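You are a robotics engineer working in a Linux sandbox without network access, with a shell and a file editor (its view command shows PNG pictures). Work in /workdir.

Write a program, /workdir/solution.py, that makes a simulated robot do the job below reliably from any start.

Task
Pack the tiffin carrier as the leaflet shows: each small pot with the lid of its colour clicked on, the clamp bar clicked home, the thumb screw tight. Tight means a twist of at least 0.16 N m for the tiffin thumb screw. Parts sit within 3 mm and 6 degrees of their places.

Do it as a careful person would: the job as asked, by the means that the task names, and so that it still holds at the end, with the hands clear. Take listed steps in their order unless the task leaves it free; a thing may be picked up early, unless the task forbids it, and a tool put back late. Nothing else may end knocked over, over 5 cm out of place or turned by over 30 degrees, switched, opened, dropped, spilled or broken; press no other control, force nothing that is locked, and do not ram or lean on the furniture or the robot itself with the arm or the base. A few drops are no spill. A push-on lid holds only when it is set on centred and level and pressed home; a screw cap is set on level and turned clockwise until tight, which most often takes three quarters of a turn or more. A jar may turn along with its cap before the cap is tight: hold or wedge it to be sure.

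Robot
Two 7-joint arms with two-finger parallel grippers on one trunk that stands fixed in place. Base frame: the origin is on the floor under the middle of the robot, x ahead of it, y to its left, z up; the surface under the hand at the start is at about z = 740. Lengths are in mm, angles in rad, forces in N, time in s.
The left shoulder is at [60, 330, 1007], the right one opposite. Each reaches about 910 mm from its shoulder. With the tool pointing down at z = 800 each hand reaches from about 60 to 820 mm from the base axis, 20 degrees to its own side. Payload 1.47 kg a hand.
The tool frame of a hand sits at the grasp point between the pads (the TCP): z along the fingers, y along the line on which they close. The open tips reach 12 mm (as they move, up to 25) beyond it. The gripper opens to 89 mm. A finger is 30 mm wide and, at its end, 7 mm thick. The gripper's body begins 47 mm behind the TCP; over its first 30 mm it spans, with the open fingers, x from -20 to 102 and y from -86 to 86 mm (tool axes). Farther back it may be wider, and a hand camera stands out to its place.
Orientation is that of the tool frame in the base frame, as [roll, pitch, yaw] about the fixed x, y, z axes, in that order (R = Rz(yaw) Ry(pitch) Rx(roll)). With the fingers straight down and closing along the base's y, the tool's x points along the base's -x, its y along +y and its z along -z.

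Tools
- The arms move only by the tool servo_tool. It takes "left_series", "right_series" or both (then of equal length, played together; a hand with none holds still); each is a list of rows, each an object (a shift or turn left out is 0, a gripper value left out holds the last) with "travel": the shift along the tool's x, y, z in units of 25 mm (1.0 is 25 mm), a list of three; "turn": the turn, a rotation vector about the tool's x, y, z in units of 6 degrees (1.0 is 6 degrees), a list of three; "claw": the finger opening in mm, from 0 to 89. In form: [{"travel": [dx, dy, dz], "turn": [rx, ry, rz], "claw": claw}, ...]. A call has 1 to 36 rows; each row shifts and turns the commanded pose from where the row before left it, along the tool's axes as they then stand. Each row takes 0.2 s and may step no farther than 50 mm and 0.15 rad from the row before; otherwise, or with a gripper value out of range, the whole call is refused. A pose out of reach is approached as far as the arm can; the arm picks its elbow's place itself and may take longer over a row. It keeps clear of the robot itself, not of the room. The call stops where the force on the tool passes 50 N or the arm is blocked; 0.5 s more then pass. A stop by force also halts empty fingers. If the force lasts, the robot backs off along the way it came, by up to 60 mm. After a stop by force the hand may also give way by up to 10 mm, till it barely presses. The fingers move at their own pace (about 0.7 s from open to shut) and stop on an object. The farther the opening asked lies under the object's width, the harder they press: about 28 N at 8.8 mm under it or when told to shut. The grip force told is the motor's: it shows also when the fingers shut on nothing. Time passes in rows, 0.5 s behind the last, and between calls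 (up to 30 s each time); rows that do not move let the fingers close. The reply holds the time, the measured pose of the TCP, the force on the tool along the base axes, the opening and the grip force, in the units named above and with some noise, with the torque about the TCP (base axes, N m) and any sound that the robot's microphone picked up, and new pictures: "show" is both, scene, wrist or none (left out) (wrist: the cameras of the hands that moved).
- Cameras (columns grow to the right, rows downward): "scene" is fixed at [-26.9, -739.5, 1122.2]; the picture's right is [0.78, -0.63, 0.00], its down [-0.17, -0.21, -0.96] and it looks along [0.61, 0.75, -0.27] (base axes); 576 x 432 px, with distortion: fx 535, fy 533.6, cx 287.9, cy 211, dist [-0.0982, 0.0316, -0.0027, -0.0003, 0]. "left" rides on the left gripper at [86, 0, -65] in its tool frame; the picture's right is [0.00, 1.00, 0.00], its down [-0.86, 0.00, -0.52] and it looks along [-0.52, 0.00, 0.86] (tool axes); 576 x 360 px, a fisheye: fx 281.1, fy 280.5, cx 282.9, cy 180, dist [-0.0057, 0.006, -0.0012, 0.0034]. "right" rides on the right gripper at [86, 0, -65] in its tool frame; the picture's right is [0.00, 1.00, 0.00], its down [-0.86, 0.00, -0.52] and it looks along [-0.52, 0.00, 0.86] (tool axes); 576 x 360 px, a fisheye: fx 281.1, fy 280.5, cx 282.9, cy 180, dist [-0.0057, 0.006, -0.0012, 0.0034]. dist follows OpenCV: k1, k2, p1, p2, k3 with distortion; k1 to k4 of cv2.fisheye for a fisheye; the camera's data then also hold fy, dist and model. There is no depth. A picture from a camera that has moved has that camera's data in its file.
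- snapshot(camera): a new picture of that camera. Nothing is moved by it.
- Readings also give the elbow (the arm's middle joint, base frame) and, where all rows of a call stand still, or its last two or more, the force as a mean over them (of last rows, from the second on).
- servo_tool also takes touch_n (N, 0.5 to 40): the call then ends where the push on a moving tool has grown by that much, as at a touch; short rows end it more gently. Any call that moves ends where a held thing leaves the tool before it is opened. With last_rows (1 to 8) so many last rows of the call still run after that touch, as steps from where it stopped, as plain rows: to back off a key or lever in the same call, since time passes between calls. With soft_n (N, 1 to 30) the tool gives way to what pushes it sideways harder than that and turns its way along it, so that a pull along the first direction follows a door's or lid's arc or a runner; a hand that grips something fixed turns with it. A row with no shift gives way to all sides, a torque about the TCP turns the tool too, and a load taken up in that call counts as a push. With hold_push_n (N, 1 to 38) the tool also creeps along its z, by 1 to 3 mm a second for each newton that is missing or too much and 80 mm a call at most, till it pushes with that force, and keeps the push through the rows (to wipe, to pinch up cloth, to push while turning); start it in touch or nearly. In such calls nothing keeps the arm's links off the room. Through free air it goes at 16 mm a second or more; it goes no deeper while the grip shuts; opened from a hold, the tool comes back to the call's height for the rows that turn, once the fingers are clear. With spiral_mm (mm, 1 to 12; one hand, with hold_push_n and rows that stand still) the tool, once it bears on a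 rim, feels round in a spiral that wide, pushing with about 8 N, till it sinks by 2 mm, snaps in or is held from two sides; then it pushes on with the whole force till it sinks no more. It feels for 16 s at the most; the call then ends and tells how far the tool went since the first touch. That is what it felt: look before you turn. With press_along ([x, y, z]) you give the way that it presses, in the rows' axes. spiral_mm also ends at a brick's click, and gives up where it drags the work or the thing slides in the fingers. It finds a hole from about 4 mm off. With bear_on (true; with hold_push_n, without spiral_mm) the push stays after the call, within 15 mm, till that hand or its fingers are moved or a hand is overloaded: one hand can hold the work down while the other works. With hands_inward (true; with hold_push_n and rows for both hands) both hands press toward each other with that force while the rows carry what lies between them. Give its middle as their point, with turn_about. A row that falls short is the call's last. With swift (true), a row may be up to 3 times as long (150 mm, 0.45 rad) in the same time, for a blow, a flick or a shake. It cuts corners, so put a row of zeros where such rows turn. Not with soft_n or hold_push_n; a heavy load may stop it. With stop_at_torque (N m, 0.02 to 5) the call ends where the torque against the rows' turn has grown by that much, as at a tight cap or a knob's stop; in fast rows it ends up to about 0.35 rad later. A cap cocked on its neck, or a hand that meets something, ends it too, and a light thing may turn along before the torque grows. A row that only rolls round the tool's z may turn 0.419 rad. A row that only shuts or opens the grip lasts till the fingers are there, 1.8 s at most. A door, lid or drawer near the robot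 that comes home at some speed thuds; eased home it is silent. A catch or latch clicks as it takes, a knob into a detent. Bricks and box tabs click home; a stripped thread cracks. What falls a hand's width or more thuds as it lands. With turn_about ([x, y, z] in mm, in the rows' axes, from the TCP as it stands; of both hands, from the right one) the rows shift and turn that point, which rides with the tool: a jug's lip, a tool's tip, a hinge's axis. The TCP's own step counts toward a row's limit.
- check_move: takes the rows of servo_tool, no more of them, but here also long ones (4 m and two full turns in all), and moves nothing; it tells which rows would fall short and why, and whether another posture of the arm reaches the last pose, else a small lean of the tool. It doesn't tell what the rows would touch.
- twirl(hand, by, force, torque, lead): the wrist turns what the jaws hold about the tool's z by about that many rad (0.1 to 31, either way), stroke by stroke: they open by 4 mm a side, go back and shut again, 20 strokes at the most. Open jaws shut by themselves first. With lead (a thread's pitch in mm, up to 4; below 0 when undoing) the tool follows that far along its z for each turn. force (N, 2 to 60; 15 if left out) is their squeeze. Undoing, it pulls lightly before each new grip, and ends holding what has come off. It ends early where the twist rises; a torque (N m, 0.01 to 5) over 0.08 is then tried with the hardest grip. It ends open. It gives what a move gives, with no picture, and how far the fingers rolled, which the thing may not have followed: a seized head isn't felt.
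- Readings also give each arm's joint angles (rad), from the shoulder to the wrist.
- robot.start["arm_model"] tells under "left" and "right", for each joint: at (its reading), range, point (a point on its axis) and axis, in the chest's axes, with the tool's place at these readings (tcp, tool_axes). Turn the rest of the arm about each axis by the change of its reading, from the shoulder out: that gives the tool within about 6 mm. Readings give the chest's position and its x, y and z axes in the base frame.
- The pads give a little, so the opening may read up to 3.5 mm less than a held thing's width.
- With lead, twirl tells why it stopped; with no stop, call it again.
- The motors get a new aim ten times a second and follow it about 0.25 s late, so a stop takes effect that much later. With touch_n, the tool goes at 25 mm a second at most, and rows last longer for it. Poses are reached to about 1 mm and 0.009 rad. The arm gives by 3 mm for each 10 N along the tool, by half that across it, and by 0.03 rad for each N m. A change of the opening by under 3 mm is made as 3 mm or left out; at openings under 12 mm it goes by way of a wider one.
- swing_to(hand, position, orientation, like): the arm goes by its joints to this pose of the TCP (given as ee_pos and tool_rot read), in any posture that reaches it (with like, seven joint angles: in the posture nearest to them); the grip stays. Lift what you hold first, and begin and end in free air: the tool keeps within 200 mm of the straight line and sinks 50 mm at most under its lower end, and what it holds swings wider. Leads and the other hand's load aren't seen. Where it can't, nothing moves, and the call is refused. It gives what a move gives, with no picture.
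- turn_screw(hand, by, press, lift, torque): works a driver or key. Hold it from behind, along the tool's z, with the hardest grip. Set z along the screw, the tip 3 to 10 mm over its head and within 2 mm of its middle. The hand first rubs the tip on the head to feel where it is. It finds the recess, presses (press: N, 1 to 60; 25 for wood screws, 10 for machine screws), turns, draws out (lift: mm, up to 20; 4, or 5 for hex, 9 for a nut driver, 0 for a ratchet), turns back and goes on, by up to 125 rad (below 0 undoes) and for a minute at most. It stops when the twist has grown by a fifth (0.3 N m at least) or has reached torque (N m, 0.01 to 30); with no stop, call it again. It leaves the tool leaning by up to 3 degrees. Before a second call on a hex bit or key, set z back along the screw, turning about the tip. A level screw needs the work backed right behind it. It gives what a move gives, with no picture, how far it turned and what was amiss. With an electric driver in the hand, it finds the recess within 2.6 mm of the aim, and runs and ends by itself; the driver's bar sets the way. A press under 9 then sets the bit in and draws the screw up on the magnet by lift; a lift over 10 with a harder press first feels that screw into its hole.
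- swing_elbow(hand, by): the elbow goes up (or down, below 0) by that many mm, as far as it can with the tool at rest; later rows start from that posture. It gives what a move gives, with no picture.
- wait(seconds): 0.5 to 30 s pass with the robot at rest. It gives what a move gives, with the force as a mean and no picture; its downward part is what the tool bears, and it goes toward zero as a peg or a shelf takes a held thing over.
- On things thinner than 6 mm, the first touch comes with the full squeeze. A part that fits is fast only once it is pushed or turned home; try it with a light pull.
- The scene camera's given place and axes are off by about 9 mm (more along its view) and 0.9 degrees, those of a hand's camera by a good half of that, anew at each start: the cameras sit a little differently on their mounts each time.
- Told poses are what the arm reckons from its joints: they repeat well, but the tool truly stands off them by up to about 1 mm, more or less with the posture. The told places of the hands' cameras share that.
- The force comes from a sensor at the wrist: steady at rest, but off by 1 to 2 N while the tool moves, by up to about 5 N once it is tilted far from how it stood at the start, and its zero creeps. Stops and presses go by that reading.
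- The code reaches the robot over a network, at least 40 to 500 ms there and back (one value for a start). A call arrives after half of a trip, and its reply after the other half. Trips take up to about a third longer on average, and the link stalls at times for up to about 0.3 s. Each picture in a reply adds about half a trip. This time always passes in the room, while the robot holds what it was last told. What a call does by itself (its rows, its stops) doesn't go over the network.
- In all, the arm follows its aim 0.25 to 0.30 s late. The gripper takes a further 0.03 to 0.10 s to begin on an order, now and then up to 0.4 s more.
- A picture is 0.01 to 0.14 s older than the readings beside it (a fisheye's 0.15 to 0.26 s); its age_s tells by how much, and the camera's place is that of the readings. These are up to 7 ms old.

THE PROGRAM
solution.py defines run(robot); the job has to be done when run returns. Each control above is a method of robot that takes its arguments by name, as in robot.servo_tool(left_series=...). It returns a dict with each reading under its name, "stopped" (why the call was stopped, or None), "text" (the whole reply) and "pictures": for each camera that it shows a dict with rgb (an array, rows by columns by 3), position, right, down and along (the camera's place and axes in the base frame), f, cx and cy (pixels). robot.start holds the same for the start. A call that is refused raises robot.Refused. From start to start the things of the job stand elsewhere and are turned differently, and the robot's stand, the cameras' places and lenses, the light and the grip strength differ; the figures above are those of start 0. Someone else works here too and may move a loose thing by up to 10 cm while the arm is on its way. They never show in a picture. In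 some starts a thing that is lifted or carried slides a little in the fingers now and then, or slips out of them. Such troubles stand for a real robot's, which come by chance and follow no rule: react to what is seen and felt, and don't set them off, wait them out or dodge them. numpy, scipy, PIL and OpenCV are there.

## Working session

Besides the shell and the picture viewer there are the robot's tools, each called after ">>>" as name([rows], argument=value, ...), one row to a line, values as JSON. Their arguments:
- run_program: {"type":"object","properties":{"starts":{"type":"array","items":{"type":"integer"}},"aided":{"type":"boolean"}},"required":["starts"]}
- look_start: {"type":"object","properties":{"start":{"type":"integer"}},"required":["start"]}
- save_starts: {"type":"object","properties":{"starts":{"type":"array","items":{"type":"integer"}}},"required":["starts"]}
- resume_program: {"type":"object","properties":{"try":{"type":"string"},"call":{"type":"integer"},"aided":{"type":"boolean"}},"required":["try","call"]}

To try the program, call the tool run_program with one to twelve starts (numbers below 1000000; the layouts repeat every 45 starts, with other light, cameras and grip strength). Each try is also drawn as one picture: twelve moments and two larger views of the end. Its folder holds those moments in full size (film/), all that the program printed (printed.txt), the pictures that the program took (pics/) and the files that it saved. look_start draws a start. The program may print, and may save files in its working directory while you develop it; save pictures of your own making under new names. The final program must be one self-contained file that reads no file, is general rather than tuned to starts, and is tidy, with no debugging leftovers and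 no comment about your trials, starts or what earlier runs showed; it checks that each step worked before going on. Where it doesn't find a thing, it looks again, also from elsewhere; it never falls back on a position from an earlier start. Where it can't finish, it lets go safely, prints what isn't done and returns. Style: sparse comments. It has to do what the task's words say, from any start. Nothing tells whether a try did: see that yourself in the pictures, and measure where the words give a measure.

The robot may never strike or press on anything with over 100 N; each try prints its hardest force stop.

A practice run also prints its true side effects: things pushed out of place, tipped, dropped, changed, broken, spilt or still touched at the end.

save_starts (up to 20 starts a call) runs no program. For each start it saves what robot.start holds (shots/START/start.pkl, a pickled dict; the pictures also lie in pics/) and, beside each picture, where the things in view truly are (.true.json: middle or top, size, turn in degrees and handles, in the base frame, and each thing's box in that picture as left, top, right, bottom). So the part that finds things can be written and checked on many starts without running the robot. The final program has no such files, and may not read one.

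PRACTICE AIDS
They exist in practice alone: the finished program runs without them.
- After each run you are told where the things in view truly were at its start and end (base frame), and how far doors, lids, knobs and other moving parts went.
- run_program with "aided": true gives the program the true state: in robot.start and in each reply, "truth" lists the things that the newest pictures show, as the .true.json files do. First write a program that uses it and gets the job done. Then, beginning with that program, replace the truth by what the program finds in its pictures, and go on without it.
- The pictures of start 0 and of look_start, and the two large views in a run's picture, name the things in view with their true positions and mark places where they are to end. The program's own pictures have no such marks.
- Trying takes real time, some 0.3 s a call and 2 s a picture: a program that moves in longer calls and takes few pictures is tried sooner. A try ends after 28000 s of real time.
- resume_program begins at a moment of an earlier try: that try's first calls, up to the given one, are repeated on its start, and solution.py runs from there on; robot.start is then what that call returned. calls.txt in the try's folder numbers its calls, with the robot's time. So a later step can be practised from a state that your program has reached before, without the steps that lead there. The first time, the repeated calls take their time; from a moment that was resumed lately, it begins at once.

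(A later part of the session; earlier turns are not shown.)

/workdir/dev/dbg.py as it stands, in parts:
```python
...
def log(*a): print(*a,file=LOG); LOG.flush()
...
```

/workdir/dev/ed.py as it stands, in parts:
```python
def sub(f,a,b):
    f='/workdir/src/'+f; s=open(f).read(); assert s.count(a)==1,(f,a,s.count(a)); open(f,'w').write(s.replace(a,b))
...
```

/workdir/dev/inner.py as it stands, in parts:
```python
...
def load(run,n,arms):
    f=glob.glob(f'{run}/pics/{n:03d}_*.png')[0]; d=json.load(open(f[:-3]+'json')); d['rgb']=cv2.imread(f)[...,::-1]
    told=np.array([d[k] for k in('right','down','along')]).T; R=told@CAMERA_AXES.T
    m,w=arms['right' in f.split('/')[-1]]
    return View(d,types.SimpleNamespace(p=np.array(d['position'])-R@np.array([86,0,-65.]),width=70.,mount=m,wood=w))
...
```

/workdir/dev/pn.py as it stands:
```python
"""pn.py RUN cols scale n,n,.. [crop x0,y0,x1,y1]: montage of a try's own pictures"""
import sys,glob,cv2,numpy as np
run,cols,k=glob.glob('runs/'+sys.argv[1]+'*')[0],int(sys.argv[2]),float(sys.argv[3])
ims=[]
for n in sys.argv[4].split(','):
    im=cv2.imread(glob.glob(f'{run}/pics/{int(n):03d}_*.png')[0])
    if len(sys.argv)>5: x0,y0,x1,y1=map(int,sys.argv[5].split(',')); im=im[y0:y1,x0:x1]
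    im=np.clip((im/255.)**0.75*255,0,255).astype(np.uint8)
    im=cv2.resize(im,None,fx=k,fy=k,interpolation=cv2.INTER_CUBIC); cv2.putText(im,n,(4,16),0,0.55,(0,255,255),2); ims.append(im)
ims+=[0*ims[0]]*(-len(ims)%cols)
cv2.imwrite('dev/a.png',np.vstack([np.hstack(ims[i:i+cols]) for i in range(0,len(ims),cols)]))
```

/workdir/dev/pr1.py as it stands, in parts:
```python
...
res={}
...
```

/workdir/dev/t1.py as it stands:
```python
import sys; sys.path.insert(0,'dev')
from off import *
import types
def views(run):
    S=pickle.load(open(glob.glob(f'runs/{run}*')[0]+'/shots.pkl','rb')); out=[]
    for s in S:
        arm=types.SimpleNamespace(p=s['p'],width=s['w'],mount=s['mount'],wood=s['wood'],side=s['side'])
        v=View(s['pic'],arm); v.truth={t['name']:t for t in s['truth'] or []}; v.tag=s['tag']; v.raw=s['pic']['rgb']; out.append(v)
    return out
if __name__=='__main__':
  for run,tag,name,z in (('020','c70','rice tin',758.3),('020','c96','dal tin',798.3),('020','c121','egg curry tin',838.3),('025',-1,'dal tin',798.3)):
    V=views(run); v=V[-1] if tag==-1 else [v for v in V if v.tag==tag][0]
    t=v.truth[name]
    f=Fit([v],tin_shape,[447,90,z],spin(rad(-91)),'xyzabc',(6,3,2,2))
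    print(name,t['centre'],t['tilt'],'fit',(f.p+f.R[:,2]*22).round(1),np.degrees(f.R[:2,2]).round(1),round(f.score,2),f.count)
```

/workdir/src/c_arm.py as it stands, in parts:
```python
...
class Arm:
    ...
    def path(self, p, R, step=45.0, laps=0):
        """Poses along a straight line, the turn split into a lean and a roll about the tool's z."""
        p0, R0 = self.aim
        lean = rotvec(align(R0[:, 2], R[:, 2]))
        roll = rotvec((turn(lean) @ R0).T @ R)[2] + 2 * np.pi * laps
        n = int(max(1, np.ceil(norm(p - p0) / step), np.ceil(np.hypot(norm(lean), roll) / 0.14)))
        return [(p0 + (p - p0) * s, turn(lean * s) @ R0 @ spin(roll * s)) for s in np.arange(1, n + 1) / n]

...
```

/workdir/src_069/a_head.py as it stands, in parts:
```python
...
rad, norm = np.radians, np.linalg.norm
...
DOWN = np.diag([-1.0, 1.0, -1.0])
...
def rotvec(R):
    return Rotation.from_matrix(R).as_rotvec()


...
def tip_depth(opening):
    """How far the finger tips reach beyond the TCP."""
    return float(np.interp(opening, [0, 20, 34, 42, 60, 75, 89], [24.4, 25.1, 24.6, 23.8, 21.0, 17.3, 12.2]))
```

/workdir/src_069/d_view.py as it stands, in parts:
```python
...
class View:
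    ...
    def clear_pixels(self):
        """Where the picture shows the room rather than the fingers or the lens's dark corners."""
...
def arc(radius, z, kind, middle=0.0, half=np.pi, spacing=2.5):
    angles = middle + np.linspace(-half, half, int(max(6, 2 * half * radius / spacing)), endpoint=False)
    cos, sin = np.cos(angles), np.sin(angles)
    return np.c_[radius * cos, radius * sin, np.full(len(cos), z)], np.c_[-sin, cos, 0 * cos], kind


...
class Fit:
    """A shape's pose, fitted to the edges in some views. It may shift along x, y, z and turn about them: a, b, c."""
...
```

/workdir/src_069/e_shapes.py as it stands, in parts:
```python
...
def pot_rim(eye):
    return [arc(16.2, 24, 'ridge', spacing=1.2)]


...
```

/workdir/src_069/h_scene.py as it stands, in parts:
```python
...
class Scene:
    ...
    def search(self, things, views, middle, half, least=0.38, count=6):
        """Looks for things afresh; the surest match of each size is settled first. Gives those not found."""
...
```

```bash
cd /workdir && python3 - <<'E'
import glob,re,numpy as np,collections
R=collections.defaultdict(list)
for f in sorted(glob.glob('runs/06[0-9]*/log.txt')+glob.glob('runs/05[4-9]*/log.txt')):
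    fits=[]
    for l in open(f):
        m=re.match(r'    take ([a-z ]+) \[\s*([-\d.]+)\s+([-\d.]+)\s+([-\d.]+)\s*\].* sc ([\d.]+) n (\d+)',l)
        if m:
            z=float(m[4]); name=m[1].replace('first ','').replace('second ','')
            key='table' if z<756 or name in('clamp bar','thumb screw') and z<790 else 'carrier'
            R[name,key].append(float(m[5]))
        m=re.match(r'      fit (\w+) (\d+) sc ([\d.]+)',l)
        if m: fits.append((m[1],int(m[2]),float(m[3])))
        m=re.match(r'    hold ([a-z ]+) \[',l)
        if m:
            s=[x[2] for x in fits if x[1] in(8,22)]
            if s: R[m[1].replace('first ','').replace('second ',''),'hand'].append(max(s[-2:]))
            fits=[]
for k in sorted(R): r=np.array(R[k]); print(k,len(r),np.percentile(r,[0,2,10,50]).round(2))
E
cat >> dev/pr1.py <<'E'
for name in ('pickle pot','chutney pot'):
    ds=[d for d in D if d[1]==name]
    for d,a,b,c in zip(ds,res[name,'ridge'],res[name,'hue17'],res[name,'both']):
        if b[0]<0.6 or norm(b[3:5])>0.7: print(d[0],name,d[4]['tag'],np.round(a[:3],2),np.round(b[:3],2),np.round(c[:3],2),[t['tilt'] for t in d[4]['truth'] if t['name']==name])
E
timeout 500 python3 dev/pr1.py | tail -8
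```

```text
('chutney pot', 'carrier') 131 [0.31 0.32 0.39 0.52]
('chutney pot', 'hand') 46 [0.43 0.46 0.52 0.7 ]
('chutney pot', 'table') 182 [0.49 0.53 0.65 0.74]
('chutney pot lid', 'carrier') 118 [0.58 0.64 0.69 0.79]
('chutney pot lid', 'hand') 32 [0.76 0.77 0.78 0.89]
('chutney pot lid', 'table') 153 [0.48 0.72 0.77 0.85]
('clamp bar', 'carrier') 30 [0.66 0.66 0.67 0.8 ]
('clamp bar', 'hand') 53 [0.58 0.61 0.68 0.78]
('clamp bar', 'table') 165 [0.66 0.71 0.76 0.85]
('dal tin', 'carrier') 43 [0.69 0.71 0.83 0.87]
('dal tin', 'hand') 58 [0.44 0.46 0.48 0.59]
('dal tin', 'table') 191 [0.77 0.82 0.91 0.98]
('divided tin', 'carrier') 43 [0.65 0.66 0.7  0.8 ]
('divided tin', 'hand') 70 [0.33 0.37 0.46 0.55]
('divided tin', 'table') 182 [0.   0.46 0.62 0.84]
('egg curry tin', 'carrier') 43 [0.76 0.77 0.83 0.88]
('egg curry tin', 'hand') 46 [0.43 0.44 0.5  0.62]
('egg curry tin', 'table') 197 [0.51 0.74 0.93 0.99]
('frame', 'table') 295 [0.5  0.56 0.61 0.77]
('laddoo', 'carrier') 96 [0.6  0.62 0.63 0.76]
('laddoo', 'hand') 68 [0.58 0.68 0.72 0.82]
('laddoo', 'table') 286 [0.73 0.82 0.89 0.99]
('lid', 'carrier') 30 [0.64 0.64 0.67 0.81]
('lid', 'hand') 30 [0.7  0.72 0.77 0.83]
('lid', 'table') 152 [0.74 0.79 0.85 0.94]
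('pickle pot', 'carrier') 95 [0.33 0.35 0.47 0.76]
('pickle pot', 'hand') 45 [0.67 0.72 0.83 0.88]
('pickle pot', 'table') 192 [0.37 0.56 0.63 0.76]
('pickle pot lid', 'carrier') 182 [0.51 0.55 0.68 0.91]
('pickle pot lid', 'hand') 37 [0.97 0.98 0.98 1.  ]
('pickle pot lid', 'table') 183 [0.56 0.59 0.72 0.82]
('rice tin', 'carrier') 43 [0.75 0.77 0.79 0.86]
('rice tin', 'hand') 45 [0.38 0.41 0.47 0.6 ]
('rice tin', 'table') 189 [0.66 0.72 0.82 0.96]
('thumb screw', 'carrier') 56 [0.68 0.76 0.82 0.9 ]
('thumb screw', 'table') 219 [0.48 0.52 0.57 0.68]
053_start111 pickle pot c196 [ 0.73  0.15 -0.18] [0.55 0.48 0.24] [ 0.62  0.2  -0.1 ] [0]
054_start149 pickle pot c185 [ 0.92  0.15 -0.1 ] [ 0.59  0.45 -0.05] [ 0.78  0.25 -0.11] [0]
068_start79 pickle pot c178 [ 0.42  1.24 -0.29] [ 0.45  1.77 -0.8 ] [ 0.44  1.53 -0.43] [180]
068_start79 pickle pot c186 [0.41 1.35 0.48] [ 0.38 -1.98  0.27] [ 0.33 -2.05  0.04] [180]
069_start78 pickle pot c177 [ 0.48 -0.31 -0.71] [ 0.58 -0.01 -0.43] [ 0.52 -0.16 -0.6 ] [0]
053_start106 chutney pot c196 [ 0.57  0.03 -1.36] [0.93 0.12 0.21] [0.73 0.16 0.22] [0]
068_start81 chutney pot c226 [ 0.44  1.56 -6.31] [ 0.29  0.82 -2.56] [ 0.29  0.63 -1.84] [90]
069_start76 chutney pot c200 [ 0.45 -0.59 -1.88] [ 0.77 -0.21 -0.27] [ 0.59 -0.18 -0.25] [0]
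```

```bash
cd /workdir && python3 - <<'E'
import glob,json
for run,lo,hi in (('208',205,400),('225',60,150),('243',200,330)):
  print(run)
  for f in sorted(glob.glob(f'runs/070_start{run}/pics/*_[lr]*.json')):
    d=json.load(open(f)); n=f.split('/')[-1]
    if lo<int(n[:3])<hi: print(n[:5],[round(x) for x in d['position']],[round(x,1) for x in d['right'][:2]],end=' | ')
  print()
E
```

```text
208
206_r [349, -260, 1074] [-0.2, -1.0] | 208_r [369, -264, 882] [-0.2, -1.0] | 211_r [321, -216, 1074] [0.3, -0.9] | 213_r [348, -261, 1075] [-0.2, -1.0] | 216_r [369, -265, 882] [-0.2, -1.0] | 219_r [320, -216, 1074] [0.3, -0.9] | 221_r [312, -205, 1094] [0.4, -0.9] | 223_r [349, -260, 1074] [-0.2, -1.0] | 225_r [369, -263, 882] [-0.2, -1.0] | 228_r [321, -216, 1074] [0.3, -0.9] | 231_r [349, -261, 1074] [-0.2, -1.0] | 233_r [369, -264, 882] [-0.2, -1.0] | 236_r [321, -216, 1074] [0.3, -0.9] | 238_r [313, -207, 1094] [0.4, -0.9] | 240_r [348, -260, 1075] [-0.2, -1.0] | 242_r [369, -264, 883] [-0.2, -1.0] | 245_r [320, -216, 1074] [0.3, -0.9] | 248_r [313, -207, 1094] [0.4, -0.9] | 250_r [349, -261, 1074] [-0.2, -1.0] | 252_r [369, -265, 882] [-0.2, -1.0] | 255_r [321, -216, 1074] [0.3, -0.9] | 257_r [312, -206, 1094] [0.4, -0.9] | 259_r [349, -260, 1074] [-0.2, -1.0] | 261_r [369, -263, 882] [-0.2, -1.0] | 264_r [320, -217, 1074] [0.3, -0.9] | 267_r [312, -206, 1094] [0.4, -0.9] | 269_r [349, -262, 1074] [-0.2, -1.0] | 271_r [370, -265, 882] [-0.2, -1.0] | 274_r [320, -217, 1074] [0.3, -0.9] | 276_r [312, -206, 1095] [0.4, -0.9] | 278_r [349, -260, 1075] [-0.2, -1.0] | 280_r [369, -263, 882] [-0.2, -1.0] | 283_r [321, -216, 1074] [0.3, -0.9] | 286_r [348, -261, 1074] [-0.2, -1.0] | 288_r [369, -265, 882] [-0.2, -1.0] | 291_r [321, -216, 1074] [0.3, -0.9] | 293_r [313, -206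, 1094] [0.4, -0.9] | 295_r [349, -261, 1074] [-0.2, -1.0] | 297_r [369, -264, 882] [-0.2, -1.0] | 300_r [320, -216, 1074] [0.3, -0.9] | 302_r [349, -261, 1074] [-0.2, -1.0] | 305_r [369, -264, 882] [-0.2, -1.0] | 308_r [321, -216, 1074] [0.3, -0.9] | 310_r [312, -206, 1094] [0.4, -0.9] | 312_r [348, -260, 1074] [-0.2, -1.0] | 314_r [370, -264, 882] [-0.2, -1.0] | 317_r [320, -216, 1074] [0.3, -0.9] | 319_r [349, -260, 1074] [-0.2, -1.0] | 321_r [369, -263, 882] [-0.2, -1.0] | 325_r [321, -216, 1074] [0.3, -0.9] | 327_r [312, -206, 1094] [0.4, -0.9] | 329_r [349, -262, 1073] [-0.2, -1.0] | 331_r [357, -262, 912] [-0.2, -1.0] | 333_r [370, -266, 826] [-0.2, -1.0] | 350_r [404, -188, 1073] [0.3, -0.9] | 352_r [404, -189, 950] [0.3, -0.9] | 354_r [404, -189, 893] [0.3, -0.9] | 363_r [399, -156, 1176] [1.0, -0.0] | 385_r [581, -108, 1074] [0.3, -0.9] | 387_r [580, -106, 950] [0.3, -0.9] | 389_r [581, -106, 893] [0.3, -0.9] | 397_r [609, 38, 1092] [-0.0, -1.0] | 
225
063_l [550, -47, 1074] [-1.0, 0.0] | 066_l [641, 128, 1074] [-1.0, 0.0] | 068_l [641, 128, 966] [-1.0, -0.0] | 070_l [641, 129, 908] [-1.0, -0.0] | 079_l [495, 125, 1106] [1.0, 0.0] | 091_l [574, -1, 1073] [-0.9, -0.5] | 093_l [598, 40, 1074] [0.0, -1.0] | 095_l [683, 476, 1073] [0.5, -0.9] | 098_l [683, 476, 958] [0.5, -0.9] | 100_l [683, 477, 901] [0.5, -0.9] | 110_l [496, 125, 1100] [1.0, -0.0] | 121_l [500, 128, 1110] [1.0, -0.1] | 133_l [572, -1, 1076] [-0.9, -0.5] | 135_l [596, 38, 1075] [-0.0, -1.0] | 137_l [517, 162, 1075] [-1.0, -0.0] | 140_l [515, 163, 959] [-1.0, 0.0] | 142_l [515, 164, 902] [-1.0, 0.0] | 
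243
202_r [544, 39, 1058] [0.0, -1.0] | 206_r [377, -367, 1073] [-0.5, -0.9] | 208_r [378, -366, 950] [-0.5, -0.9] | 210_r [377, -367, 893] [-0.5, -0.9] | 217_r [610, 37, 1090] [-0.0, -1.0] | 223_r [513, 39, 1122] [-0.0, -1.0] | 229_r [535, 38, 1121] [-0.0, -1.0] | 234_r [534, 39, 1121] [-0.0, -1.0] | 240_r [538, 38, 1120] [-0.0, -1.0] | 245_r [536, 40, 1120] [-0.0, -1.0] | 251_r [537, 39, 1120] [-0.0, -1.0] | 256_r [537, 38, 1120] [-0.0, -1.0] | 262_r [536, 40, 1120] [-0.0, -1.0] | 267_r [538, 38, 1120] [-0.0, -1.0] | 273_r [536, 37, 1120] [-0.0, -1.0] | 278_r [537, 38, 1120] [-0.0, -1.0] | 294_r [520, 80, 1073] [0.9, -0.5] | 296_r [543, 39, 1074] [0.0, -1.0] | 298_r [468, -73, 1074] [0.3, -0.9] | 301_r [470, -83, 950] [0.2, -1.0] | 303_r [470, -84, 893] [0.2, -1.0] | 311_r [610, 38, 1092] [-0.0, -1.0] | 319_r [543, 39, 1059] [-0.0, -1.0] | 322_r [536, -341, 1073] [0.0, -1.0] | 324_r [535, -342, 938] [0.0, -1.0] | 326_r [535, -341, 880] [0.0, -1.0] | 
```

```bash
cd /workdir && python3 dev/pn.py 070_start208 3 0.75 206,208,211,221,329,331,333,350,363 && cp dev/a.png dev/b.png && python3 dev/pn.py 070_start243 4 1.2 210,217,223,229,234,245,278,294,296,298,303,311 160,60,420,300
```

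```text
(no output)
```

View /workdir/dev/b.png

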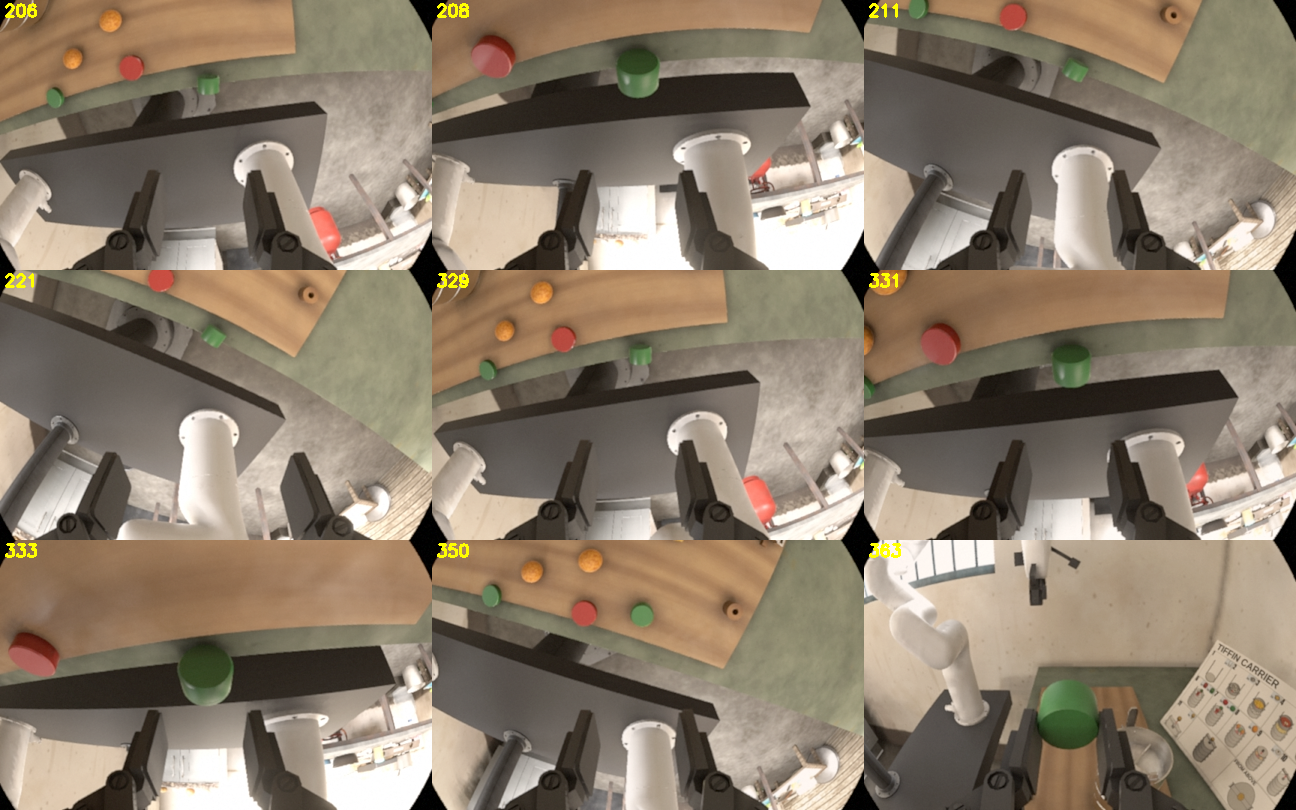

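View /workdir/dev/a.png

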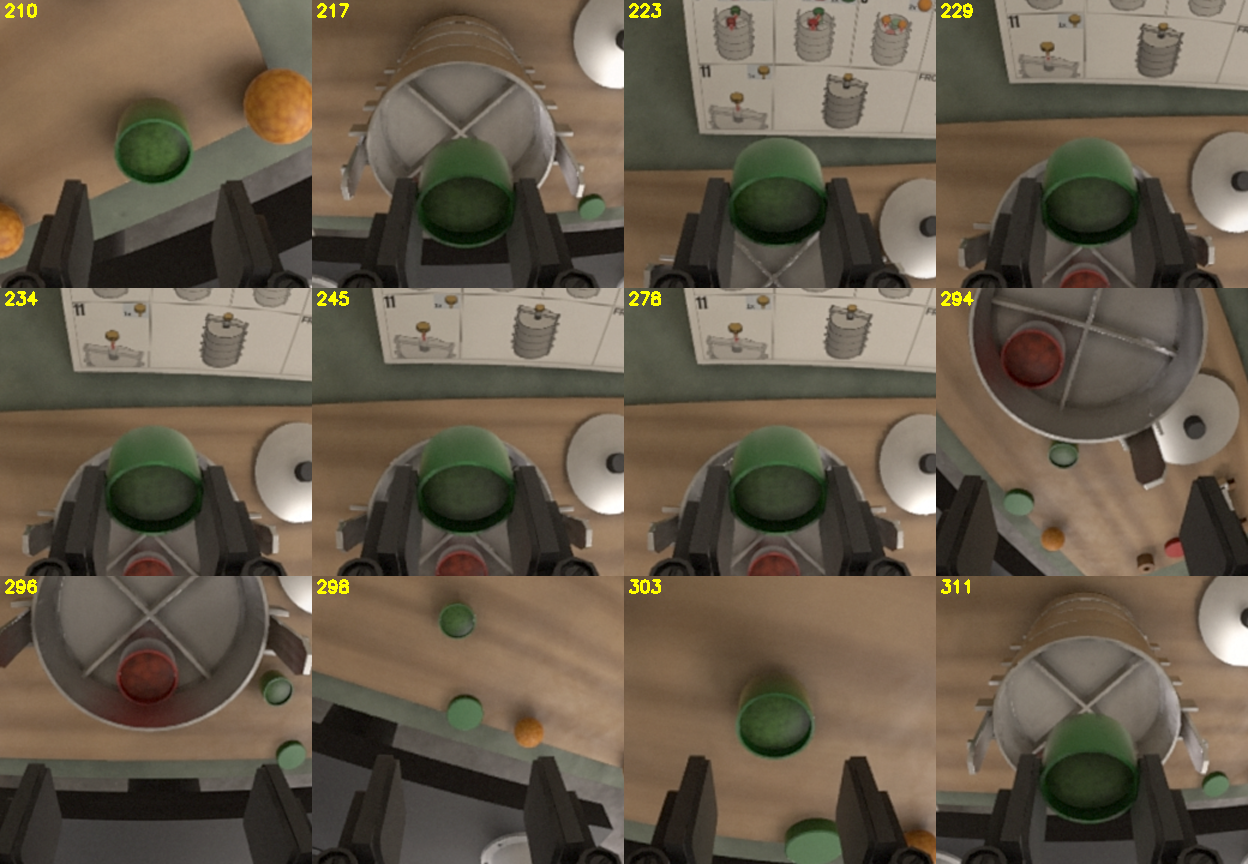

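```bash
cd /workdir && cp -r src src_070 && python3 - <<'E'
import sys; sys.path.insert(0,'dev')
from ed import *
sub('e_shapes.py',"    return [arc(16.2, 24, 'ridge', spacing=1.2)]","    return [arc(17.0, 23.5, 'hue', spacing=1.2)]")
E
python3 dev/mk.py 6
```

```text
(no output)
```

>>> run_program(starts=[208,211,243], aided=true)

```text
start 208: the program ran to its end; ended at 413 s after 182 calls; force stops 0; side effects: none; picture: runs/071_start208/film.png
truly, at the start (base frame, mm): rice tin middle [535.0, 215.0, 774.0], turned -90.0 degrees; dal tin middle [554.0, 402.0, 774.0], turned -55.0 degrees; egg curry tin middle [334.0, 394.0, 774.0], turned -77.0 degrees; divided tin middle [370.0, 215.0, 774.0], turned -90.0 degrees; chutney pot middle [253.0, -245.0, 757.0], turned 81.0 degrees; laddoo middle [385.0, -120.0, 768.0], turned 50.0 degrees; pickle pot middle [454.0, -387.0, 764.0], turned -94.0 degrees; laddoo middle [349.0, -33.0, 768.0], turned -54.0 degrees; tiffin lid middle [627.0, -292.0, 763.0], turned -97.0 degrees; chutney pot lid middle [292.0, 49.0, 758.0], turned 111.0 degrees; pickle pot lid middle [303.0, -131.0, 758.0], turned -12.0 degrees; tiffin clamp bar middle [535.0, -305.0, 770.0], turned -90.0 degrees; tiffin thumb screw middle [463.0, -208.0, 767.0], turned 13.0 degrees; tiffin frame middle [500.0, 40.0, 856.0], turned -90.0 degrees; tiffin parts board middle [450.0, 40.0, 757.0], turned -90.0 degrees
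truly, at the end (base frame, mm): rice tin middle [499.0, 40.0, 780.0], turned 90.0 degrees; dal tin middle [498.0, 40.0, 820.0], turned -90.0 degrees; egg curry tin middle [498.0, 41.0, 860.0], turned 90.0 degrees; divided tin middle [498.0, 40.0, 900.0], turned -90.0 degrees; chutney pot middle [253.0, -245.0, 757.0], turned 81.0 degrees; laddoo middle [385.0, -120.0, 768.0], turned 50.0 degrees; pickle pot middle [466.0, 40.0, 895.0], turned -81.0 degrees; laddoo middle [349.0, -33.0, 768.0], turned -54.0 degrees; tiffin lid middle [628.0, -292.0, 763.0], turned -97.0 degrees; chutney pot lid middle [292.0, 49.0, 758.0], turned 111.0 degrees; pickle pot lid middle [303.0, -131.0, 758.0], turned -12.0 degrees; tiffin clamp bar middle [535.0, -305.0, 770.0], turned -90.0 degrees; tiffin thumb screw middle [463.0, -208.0, 767.0], turned 13.0 degrees
  !! TROUBLE 58 stopped in row 1 (left hand): the held thing left the tool; the commanded pose is now the measured o
Trouble: stopped in row 1 (left hand): the held thing left the tool; the commanded pose is now the measured one
steps done 6 calls 182 shots 51 558s

start 211: the program ran to its end; ended at 450 s after 185 calls; force stops 0; side effects: none; picture: runs/071_start211/film.png
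truly, at the start (base frame, mm): rice tin middle [558.0, 154.0, 774.0], turned 171.0 degrees; dal tin middle [595.0, 374.0, 774.0], turned -148.0 degrees; egg curry tin middle [337.0, 402.0, 774.0], turned -104.0 degrees; divided tin middle [370.0, 165.0, 774.0], turned -90.0 degrees; chutney pot middle [299.0, -392.0, 764.0], turned -64.0 degrees; laddoo middle [415.0, -160.0, 768.0], turned 13.0 degrees; pickle pot middle [384.0, -263.0, 764.0], turned 136.0 degrees; laddoo middle [289.0, -274.0, 768.0], turned 100.0 degrees; tiffin lid middle [627.0, -258.0, 763.0], turned -82.0 degrees; chutney pot lid middle [294.0, -138.0, 758.0], turned -26.0 degrees; pickle pot lid middle [486.0, -123.0, 758.0], turned 159.0 degrees; tiffin clamp bar middle [535.0, -355.0, 770.0], turned -90.0 degrees; tiffin thumb screw middle [364.0, -169.0, 767.0], turned -13.0 degrees; tiffin frame middle [500.0, -10.0, 856.0], turned -90.0 degrees; tiffin parts board middle [450.0, -10.0, 757.0], turned -90.0 degrees
truly, at the end (base frame, mm): rice tin middle [499.0, -10.0, 780.0], turned 88.0 degrees; dal tin middle [498.0, -10.0, 820.0], turned -93.0 degrees; egg curry tin middle [498.0, -10.0, 860.0], turned -93.0 degrees; divided tin middle [498.0, -10.0, 900.0], turned -91.0 degrees; chutney pot middle [299.0, -392.0, 764.0], turned -64.0 degrees; laddoo middle [415.0, -160.0, 768.0], turned 13.0 degrees; pickle pot middle [465.0, -9.0, 895.0], turned 134.0 degrees; laddoo middle [289.0, -274.0, 768.0], turned 100.0 degrees; tiffin lid middle [627.0, -258.0, 763.0], turned -82.0 degrees; chutney pot lid middle [294.0, -138.0, 758.0], turned -26.0 degrees; pickle pot lid middle [486.0, -123.0, 758.0], turned 159.0 degrees; tiffin clamp bar middle [535.0, -355.0, 770.0], turned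 -90.0 degrees; tiffin thumb screw middle [366.0, -170.0, 767.0], turned -45.0 degrees
  !! TROUBLE 133 stopped in row 4 (left hand): the held thing left the tool; the commanded pose is now the measured o
Trouble: stopped in row 4 (left hand): the held thing left the tool; the commanded pose is now the measured one
steps done 6 calls 185 shots 51 566s

start 243: the program ran to its end; ended at 390 s after 174 calls; force stops 0; side effects: none; picture: runs/071_start243/film.png
truly, at the start (base frame, mm): rice tin middle [535.0, 215.0, 774.0], turned -90.0 degrees; dal tin middle [599.0, 404.0, 774.0], turned -25.0 degrees; egg curry tin middle [391.0, 422.0, 774.0], turned 92.0 degrees; divided tin middle [340.0, 109.0, 774.0], turned 7.0 degrees; chutney pot middle [308.0, -327.0, 764.0], turned 64.0 degrees; laddoo middle [297.0, -386.0, 768.0], turned -141.0 degrees; pickle pot middle [437.0, -146.0, 764.0], turned -17.0 degrees; laddoo middle [302.0, -217.0, 768.0], turned -6.0 degrees; tiffin lid middle [535.0, -140.0, 765.0], turned -90.0 degrees; chutney pot lid middle [296.0, -143.0, 758.0], turned 57.0 degrees; pickle pot lid middle [445.0, -342.0, 758.0], turned -133.0 degrees; tiffin clamp bar middle [535.0, -305.0, 770.0], turned -90.0 degrees; tiffin thumb screw middle [485.0, -284.0, 767.0], turned -149.0 degrees; tiffin frame middle [500.0, 40.0, 856.0], turned -90.0 degrees; tiffin parts board middle [450.0, 40.0, 757.0], turned -90.0 degrees; tiffin leaflet middle [750.0, -90.0, 873.0], turned -93.0 degrees
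truly, at the end (base frame, mm): rice tin middle [497.0, 39.0, 780.0], turned 88.0 degrees; dal tin middle [496.0, 39.0, 820.0], turned -92.0 degrees; egg curry tin middle [497.0, 40.0, 860.0], turned 88.0 degrees; divided tin middle [497.0, 41.0, 900.0], turned 88.0 degrees; chutney pot middle [308.0, -327.0, 764.0], turned 64.0 degrees; laddoo middle [297.0, -386.0, 768.0], turned -141.0 degrees; pickle pot middle [465.0, 41.0, 895.0], turned -19.0 degrees; laddoo middle [302.0, -217.0, 768.0], turned -6.0 degrees; tiffin lid middle [535.0, -140.0, 765.0], turned -90.0 degrees; chutney pot lid middle [296.0, -143.0, 758.0], turned 57.0 degrees; pickle pot lid middle [445.0, -342.0, 758.0], turned -133.0 degrees; tiffin clamp bar middle [535.0, -305.0, 770.0], turned -90.0 degrees; tiffin thumb screw middle [484.0, -282.0, 767.0], turned 123.0 degrees
steps done 6 calls 174 shots 48 534s
```

```bash
cd /workdir; cat dev/off.py; cat > dev/ih0.py <<'E'
import sys; sys.path.insert(0,'dev')
from inner import *
for st,ns in (('211',(230,237,327,352,447)),('243',(217,311))):
    arms=pickle.load(open(f'runs/071_start{st}/states.pkl','rb'))[5][2]['arms']
    for n in ns:
        v=load('runs/070_start'+st,n,arms); v.width=33.5; v.clear=v.clear_pixels()
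        print(st,n,'tool',v.p.round(1),'light %.0f'%np.median(v.colour[...,0]))
        p=v.p+v.R@[6,0,tip_depth(34)-9.5+24]; R=v.R@DOWN
        pivot=(v.p+v.R[:,2]*17-p)@R[:,2]
        for free,reaches,pv in (('xyzb',(8,4,2.5,2),pivot),('xyzb',(22,12,6,3,2),pivot),('xy',(5,2.5,2),0)):
            f=Fit([v],pot_shape,p,R,free,reaches,v.R,pv)
            print('    ',free,reaches[0],'%.2f'%f.score,f.count,((f.p-p)@v.R).round(1),np.degrees(rotvec(f.R@R.T)@v.R).round(1))
E
python3 dev/ih0.py; grep -h -B3 "hold chutney pot \[" runs/06[0-9]*/log.txt | grep -v "^--" | cut -c1-150 | awk 'NR<=60'
```

```text
import pickle,sys,types,glob,time
for f in sorted(glob.glob('src/*.py')):
    if f<'src/m': exec(open(f).read())
sys.path.insert(0,'dev'); from show import sheet
np.set_printoptions(precision=2,suppress=True,linewidth=200)
RUNS={int(p.split('start')[1]):p for p in glob.glob('runs/018_*')+glob.glob('runs/019_*')}
class FakeArm:
    def __init__(s,side): s.mount=np.zeros(7); s.wood=WOOD; s.side=side
def load(path):
    arms={s:FakeArm(s) for s in('left','right')}
    S=pickle.load(open(path+'/shots.pkl','rb')); V=[]; T={}
    for s in S:
        a=arms[s['side']]; a.p=s['p']; a.width=s['w']
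        v=View(s['pic'],a); v.raw=s['pic']['rgb']; v.tag=s['tag']; v.truth=s.get('truth'); V.append(v)
        for t in s.get('truth') or []: T[(t['name'],tuple(t['centre']))]=t
    return V,list(T.values()),arms
def overlay(v,shape,R,p,k=3,marks=None,box=None):
    cs=shape(R.T@(v.eye-p)); uv=np.vstack([v.project(p+c[0]@R.T) for c in cs])
    im=cv2.resize(v.raw,None,fx=k,fy=k,interpolation=cv2.INTER_CUBIC)
    for u in uv: cv2.circle(im,tuple(((u+.5)*k-.5).round().astype(int).tolist()),1,(0,255,255),-1)
    if box:
        c=((uv.min(0)+uv.max(0))/2*k).astype(int); im=np.pad(im,((box,box),(box,box),(0,0))); c=np.clip(c,0,[576*k,360*k])+box
        im=im[c[1]-box//2:c[1]+box//2,c[0]-box//2:c[0]+box//2]
    return im[::-1,::-1].copy()
211 230 tool [ 526.1  -10.3 1026.2] light 117
     xyzb 8 0.62 74 [-0.3 -0.4 -0.5] [ 0.  -0.8  0. ]
     xyzb 22 0.62 74 [-0.3 -0.4 -0.5] [ 0.  -0.8 -0. ]
     xy 5 0.58 74 [-0.3 -0.4 -0. ] [0. 0. 0.]
211 237 tool [ 527.1  -10.6 1025.9] light 116
     xyzb 8 0.54 82 [-0.4 -0.4  3.7] [ 0.  -1.4  0. ]
     xyzb 22 0.40 99 [ 1.2 -0.5 -4.5] [  0.  -27.2   0. ]
     xy 5 0.27 76 [ 2.4 -1.2 -0. ] [0. 0. 0.]
211 327 tool [ 526.3  -10.3 1030.2] light 122
     xyzb 8 0.56 81 [-0.2 -0.3  3.5] [-0.  -2.7 -0. ]
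     xyzb 22 0.45 60 [-0.1 -0.4 -7.9] [ -0.  -37.7   0. ]
     xy 5 0.27 75 [ 2.  -0.5 -0. ] [0. 0. 0.]
211 352 tool [ 526.   -10.5 1030.4] light 123
     xyzb 8 0.57 81 [ 0.2 -0.3  3.5] [-0.  -2.6 -0. ]
     xyzb 22 0.57 81 [ 0.2 -0.3  3.5] [-0.  -2.5  0. ]
     xy 5 0.28 74 [ 2.4 -0.5  0. ] [0. 0. 0.]
211 447 tool [ 526.1  -10.1 1030.5] light 119
     xyzb 8 0.59 81 [-0.2 -0.2  3.7] [-0.  -2.7  0. ]
     xyzb 22 0.41 61 [-0.5 -0.3 -7.9] [  0.  -38.5   0. ]
     xy 5 0.28 75 [ 2.1 -0.4 -0. ] [0. 0. 0.]
243 217 tool [ 524.2   39.4 1025.4] light 120
     xyzb 8 0.52 72 [-1.   0.2 -0.4] [-0.  -2.1  0. ]
     xyzb 22 0.17 63 [ -9.   -1.8 -23. ] [ -0.  -84.9   0. ]
     xy 5 0.38 73 [-0.5 -0.   0. ] [0. 0. 0.]
243 311 tool [ 524.1   40.  1026.3] light 123
     xyzb 8 0.59 74 [-0.3  0.2 -0.8] [ 0.  -2.2  0. ]
     xyzb 22 0.35 68 [ -0.4  -2.1 -10.5] [ -0.  -36.9   0. ]
     xy 5 0.34 71 [-0.1 -0.2 -0. ] [0. 0. 0.]
      fit xyzb 8 sc 0.66 n 72 dp [-0.3 -0.  -0.7] dr [-0.  -0.8  0. ]
      fit xyzb 22 sc 0.45 n 56 dp [ -7.8  -0.  -20.9] dr [ -0.  -64.7  -0. ]
      fit xy 5 sc 0.63 n 72 dp [-0.5 -0.1  0. ] dr [0. 0. 0.]
    hold chutney pot [ 5.4 -0.1 39.4] ax [0.5 0. ] [530.7  41.  989. ] err [-0.3 -0.  -0. ] dyaw 0.0 tilt 0/1
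      fit xyzb 8 sc 0.60 n 73 dp [ 2.9  0.3 -2.9] dr [-0.   0.9 -0. ]
      fit xyzb 22 sc 0.61 n 73 dp [ 3.1  0.3 -3. ] dr [-0.  1. -0.]
      fit xy 5 sc 0.70 n 74 dp [-0.4 -0.1  0. ] dr [0. 0. 0.]
    hold chutney pot [ 5.7 -0.1 38.9] ax [ 0.  -0.1] [533.2  -9.  988.9] err [-0.8  0.  -0.1] dyaw 0.0 tilt 0/0
      fit xyzb 8 sc 0.84 n 73 dp [-0.1  0.1 -0.6] dr [-0. -1.  0.]
      fit xyzb 22 sc 0.84 n 73 dp [-0.1  0.1 -0.5] dr [-0. -1. -0.]
      fit xy 5 sc 0.70 n 73 dp [-0.1  0.   0. ] dr [0. 0. 0.]
    hold chutney pot [ 5.4 -0.1 39.3] ax [0.  0.2] [532.1  39.6 987.9] err [-0.9 -0.4 -0.1] dyaw 0.0 tilt 0/0
      fit xyzb 8 sc 0.69 n 80 dp [-1.7  0.3  2.4] dr [-0.   0.3 -0. ]
      fit xyzb 22 sc 0.65 n 80 dp [0.6 0.2 0.7] dr [0.  1.8 0. ]
      fit xy 5 sc 0.55 n 80 dp [-0.   0.2 -0. ] dr [0. 0. 0.]
    hold chutney pot [ 5.3  0.1 39.3] ax [0.1 0. ] [481.6  87.  988.6] err [ 0.6  0.  -0.4] dyaw 0.0 tilt 0/0
      fit xyzb 8 sc 0.52 n 77 dp [-0.1  0.2 -0.5] dr [-0.  -0.9  0. ]
      fit xyzb 22 sc 0.36 n 88 dp [ 0.6  0.1 -4.2] dr [  0.  -22.5  -0. ]
      fit xy 5 sc 0.54 n 79 dp [-0.2  0.  -0. ] dr [0. 0. 0.]
    hold chutney pot [ 6.  -0.1 39.4] ax [0.1 0.2] [584.  187.3 988.3] err [-0.   0.2  0.3] dyaw 0.0 tilt 0/0
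      fit xyzb 8 sc 0.74 n 75 dp [0.8 0.1 0.2] dr [ 0.   1.5 -0. ]
      fit xyzb 22 sc 0.74 n 75 dp [0.8 0.1 0.2] dr [-0.   1.5  0. ]
      fit xy 5 sc 0.54 n 72 dp [ 0.1  0.1 -0. ] dr [0. 0. 0.]
    hold chutney pot [ 5.5  0.1 39.1] ax [-0.  0.] [479.7  38.9 988.2] err [-0.3 -0.   0.2] dyaw 0.0 tilt 0/0
      fit xyzb 8 sc 0.79 n 76 dp [-0.8  0.   1.4] dr [-0.   0.8  0. ]
      fit xyzb 22 sc 0.76 n 76 dp [-0.7  0.   1.3] dr [ 0.   0.8 -0. ]
      fit xy 5 sc 0.55 n 74 dp [-0.2  0.  -0. ] dr [0. 0. 0.]
    hold chutney pot [ 5.3  0.1 38.9] ax [ 0.1 -0.1] [480.9  37.3 988.7] err [-0.1  0.3 -0.3] dyaw 0.0 tilt 0/0
      fit xyzb 8 sc 0.59 n 82 dp [-1.7  0.6  2.1] dr [-0.  -1.3  0. ]
      fit xyzb 22 sc 0.42 n 57 dp [ -2.5  -1.3 -11.2] dr [ -0.  -42.3  -0. ]
      fit xy 5 sc 0.47 n 76 dp [0.6 0.3 0. ] dr [0. 0. 0.]
    hold chutney pot [ 5.9  0.3 39.4] ax [0.1 0. ] [483.3 -10.1 988.3] err [ 0.4 -0.   0.3] dyaw 0.0 tilt 0/0
      fit xyzb 8 sc 0.70 n 74 dp [ 2.8 -0.  -2.6] dr [ 0.   1.2 -0. ]
      fit xyzb 22 sc 0.71 n 72 dp [ 3.6 -0.1 -3.3] dr [ 0.   1.7 -0. ]
      fit xy 5 sc 0.79 n 75 dp [-0.2 -0.1 -0. ] dr [0. 0. 0.]
    hold chutney pot [ 5.6 -0.1 39. ] ax [ 0.1 -0. ] [531.7  41.4 990. ] err [-0.3  0.3  0. ] dyaw 0.0 tilt 0/0
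      fit xyzb 8 sc 0.70 n 74 dp [-2.3 -0.1  2.5] dr [-0.  -0.2 -0. ]
      fit xyzb 22 sc 0.62 n 73 dp [ 0.8 -0.   0.2] dr [ 0.   1.9 -0. ]
      fit xy 5 sc 0.42 n 70 dp [-0.3 -0.1 -0. ] dr [0. 0. 0.]
    hold chutney pot [ 5.4 -0.  39.1] ax [-0.3 -0.1] [482.1  90.6 989.7] err [-0.8  0.6 -0.3] dyaw 0.0 tilt 0/0
      fit xyzb 8 sc 0.71 n 75 dp [-0.1 -0.2 -0.8] dr [ 0.  -1.2  0. ]
      fit xyzb 22 sc 0.48 n 56 dp [ -0.8   0.9 -11.3] dr [  0.  -35.4   0. ]
      fit xy 5 sc 0.62 n 75 dp [-0.2 -0.  -0. ] dr [0. 0. 0.]
    hold chutney pot [ 6.2  0.  39. ] ax [ 0.2 -0.1] [479.5  42.5 989.1] err [-0.6 -0.5  0.1] dyaw 0.0 tilt 0/0
      fit xyzb 8 sc 0.82 n 74 dp [-0.4  0.  -0.2] dr [ 0.  -1.4  0. ]
      fit xyzb 22 sc 0.67 n 57 dp [ -4.7  -1.6 -13.6] dr [  0.  -52.9  -0. ]
      fit xy 5 sc 0.72 n 74 dp [-0.1 -0.   0. ] dr [0. 0. 0.]
    hold chutney pot [ 6.  -0.1 38.8] ax [-0.1  0.1] [530.4  38.5 989.1] err [-0.6  0.5  0.1] dyaw 0.0 tilt 0/0
      fit xyzb 8 sc 0.70 n 75 dp [-0.5  0.1 -0.1] dr [-0.  -2.1  0. ]
      fit xyzb 22 sc 0.44 n 68 dp [ 1.7 -2.2 -9.6] dr [ -0.  -32.9  -0. ]
      fit xy 5 sc 0.60 n 73 dp [-0.1 -0.1  0. ] dr [0. 0. 0.]
    hold chutney pot [ 5.4  0.1 39.1] ax [-0.  -0.3] [531.3 -10.  989.2] err [-0.7  0.   0.2] dyaw 0.0 tilt 0/0
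      fit xyzb 8 sc 0.69 n 74 dp [-0.2 -0.1  0. ] dr [-0. -1.  0.]
      fit xyzb 22 sc 0.68 n 74 dp [-0.3 -0.1  0.1] dr [-0. -1.  0.]
      fit xy 5 sc 0.68 n 74 dp [ 0.3 -0.1  0. ] dr [0. 0. 0.]
    hold chutney pot [ 5.8  0.1 39.6] ax [ 0.1 -0.3] [531.  -10.4 989.7] err [-0.  -0.4 -0.3] dyaw 0.0 tilt 0/0
      fit xyzb 8 sc 0.46 n 79 dp [-2.5  0.3  3.2] dr [ 0.  -0.5  0. ]
      fit xyzb 22 sc 0.36 n 67 dp [-2.8 -0.4 -6.3] dr [  0.  -35.2   0. ]
      fit xy 5 sc 0.38 n 74 dp [-0.4 -0.  -0. ] dr [0. 0. 0.]
    hold chutney pot [ 5.7  0.  38.9] ax [ 0.1 -0.1] [483.   89.4 988.7] err [-0.1  0.4 -0.3] dyaw 0.0 tilt 0/0
```

```bash
cd /workdir && grep -H "    hold \(chutney\|pickle\)" runs/0[4-7]*/log.txt | python3 -c "
import sys,re,numpy as np
n=0
for l in sys.stdin:
    m=re.search(r'runs/(\S+)/log.txt: +hold ([a-z ]+) \[(.*?)\] ax \[(.*?)\].* err \[(.*?)\].* tilt (\d+)/(\d+)',l)
    if not m: continue
    n+=1
    e=np.array(m[5].split(),float); ax=np.array(m[4].split(),float)
    if np.linalg.norm(e)>2 or abs(ax).max()>3 or int(m[7])>3: print(m[1],m[2],'p',m[3],'ax',ax,'err',e,m[6],m[7])
print(n)
"; sed -n '/^wrapm(Hold/,$p' dev/dbg.py | tail -50
```

```text
043_start51 chutney pot p  4.1 -0.1 45.7 ax [0.1 0.1] err [-2.3 -0.5 -2.1] 0 0
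049_start24 chutney pot p  1.7 -1.4 24.8 ax [44.8  0.1] err [5.  1.6 8.9] 51 0
050_start103 chutney pot lid p  8.9 -0.  23.5 ax [-4.4  0. ] err [2.6 0.7 3.7] 5 0
050_start103 chutney pot lid p  8.2  0.2 23.5 ax [-4.4  0. ] err [ 2.3 -0.5  2.9] 0 1
050_start103 chutney pot lid p  7.8  0.1 23.5 ax [-4.4  0. ] err [ 1.5 -0.1  2.9] 0 3
050_start103 chutney pot lid p  8.2  0.1 23.5 ax [-4.4  0. ] err [2.4 0.2 2.8] 0 0
050_start103 chutney pot lid p  5.1  0.1 26.6 ax [4.3 0. ] err [-0.5  0.7 -0.3] 9 9
050_start103 chutney pot lid p  4.8  0.1 26.6 ax [4.3 0. ] err [-0.2 -0.3 -0.3] 0 2
050_start103 chutney pot lid p  4.8  0.1 26.6 ax [4.3 0. ] err [-0.  -0.1 -0. ] 0 2
050_start90 chutney pot lid p  3.4 -0.1 26.7 ax [-0.1 -0. ] err [-0.9  0.  -2.1] 0 0
054_start114 pickle pot p -5.3 -0.1 38.9 ax [0.2 0.2] err [ 1.8 -0.4  1.5] 0 0
054_start115 pickle pot p -5.9 -0.  39.6 ax [ 0.2 -0.2] err [-1.6  1.2  0.3] 0 0
065_start86 pickle pot lid p  0.7  0.1 26.4 ax [0.1 0.1] err [1.  0.2 0.2] 90 90
065_start86 chutney pot lid p  0.8 -0.1 26.4 ax [-0.1 -0.1] err [ 0.2 -0.5  1.2] 90 90
065_start86 pickle pot p -0.8  0.1 15.  ax [ 0.  -0.1] err [ 0.7 -2.1 -0.8] 90 90
065_start86 chutney pot p -1.9 -0.1 15.3 ax [-0.1  0.1] err [ 0.8 -0.6 -1.4] 90 90
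066_start83 pickle pot p -5.9 -0.1 14.6 ax [0.1 0.1] err [-0.3 -0.4 -0.2] 90 90
066_start83 chutney pot lid p  4.8 -0.1 15.5 ax [-0.  -0.1] err [-0.2  0.1 -1. ] 90 90
066_start87 chutney pot p  5.8  0.1 15.1 ax [0.1 0. ] err [-0.2  0.  -0.8] 90 90
066_start87 pickle pot lid p -4.9 -0.1 15.2 ax [ 0.1 -0. ] err [ 0.1  0.8 -1.3] 90 90
066_start88 chutney pot p  5.2 -0.1 15.3 ax [-0.2 -0.1] err [ 0.3  0.4 -1.1] 90 90
066_start88 pickle pot lid p -4.4 -0.1 14.4 ax [0.1 0.1] err [ 0.2 -0.2 -0.3] 90 90
068_start79 chutney pot p  5.8  0.  15.1 ax [ 0. -0.] err [ 0.  -0.2  0.1] 90 90
069_start81 pickle pot p -6.1 -0.1 15.  ax [-0.1  0.3] err [ 0.7 -0.5 -0.7] 90 90
361
def dump(job):
    b=job.scene.board
    if b is not None: b.marks=[]
    return dict(scene={k:v for k,v in job.scene.__dict__.items()},arms=[(a.mount,a.wood) for a in job.arms],arm=job.arm and job.arm.side)
def plain(job):
    s=job.scene; allt=[s.frame]+s.tins+s.pots+s.caps+s.laddoos+[s.lid,s.bar,s.screw]
    return dict(things={t.name:(t.p,t.R) for t in allt},packed=[t.name for t in s.packed],board=(s.board.p,s.board.R),arms=[(a.mount,a.wood) for a in job.arms],arm=job.arm and job.arm.side)
def restore(job,d):
    s=job.scene; allt={t.name:t for t in [s.frame]+s.loose}
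    for n,(p,R) in d['things'].items(): allt[n].p,allt[n].R=p,R
    for n in d['packed']: s.pack(allt[n])
    s.board=Fit([],board_shape,*d['board']); s.screw.holder=s.board.p+s.board.R@FIXTURES[0][:3]
    for a,(m,w) in zip(job.arms,d['arms']): a.mount,a.wood=m,w
    job.arm={'left':job.left,'right':job.right,None:None}[d['arm']]
STATES={}
_steps=Job.steps
def steps(job):
    out=[]; L=_steps(job); first=0
    if RESUME:
        first,c,d=pickle.loads(base64.b64decode(RESUME)); restore(job,d); NCALL[0]=c
    for k,(words,f,args,vital) in enumerate(L):
        def g(*a,k=k,f=f,words=words):
            log('STEP',k,words); t=time.time()
            r=f(*a)
            STATES[k+1]=(k+1,NCALL[0],plain(job)); pickle.dump(STATES,open('states.pkl','wb'))
            if k==0:
                for a_ in job.arms: log('    mount',a_.mount*[573,573,573,10,10,10,1000]/10)
                for t_ in [job.scene.frame]+job.scene.loose: log('    found',t_.name,err(t_))
            log('DONE',k,'call',NCALL[0],'%.0fs'%(time.time()-t),err(a[0]) if a else '')
            return r
        if first<=k<LAST: out.append(Step(words,g,args,vital))
    return out
Job.steps=steps
_run=run
def run(robot):
    t=time.time()
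    try: _run(robot)
    except Exception: both(traceback.format_exc()[-900:])
    both('steps done',max(STATES,default=0),'calls',NCALL[0],'shots',len(SHOTS),'%.0fs'%(time.time()-t))
    for s in SHOTS: s['pic']={k:v for k,v in s['pic'].items()}
    pickle.dump(SHOTS,open('shots.pkl','wb'))

_fit=Fit.__init__
def fit_init(self,views,shape,p,R=None,free='xy',reaches=(8,4,2.5,2),axes=np.eye(3),pivot=0.0):
    _fit(self,views,shape,p,R,free,reaches,axes,pivot)
    if 'zab' in free: LASTFIT[0]=(self.p,np.degrees(self.R[:2,2]),round(self.score,2))
    if axes is not None and not np.allclose(axes,np.eye(3)):
        log('      fit',free,reaches[0],'sc %.2f n %d'%(self.score,self.count),'dp',axes.T@(self.p-p),'dr',np.degrees(axes.T@rotvec(self.R@R.T)))
Fit.__init__=fit_init
wrapm(Job,'look_on_top',lambda s,r,t:log('    on top',r,t.name,err(t)))
```

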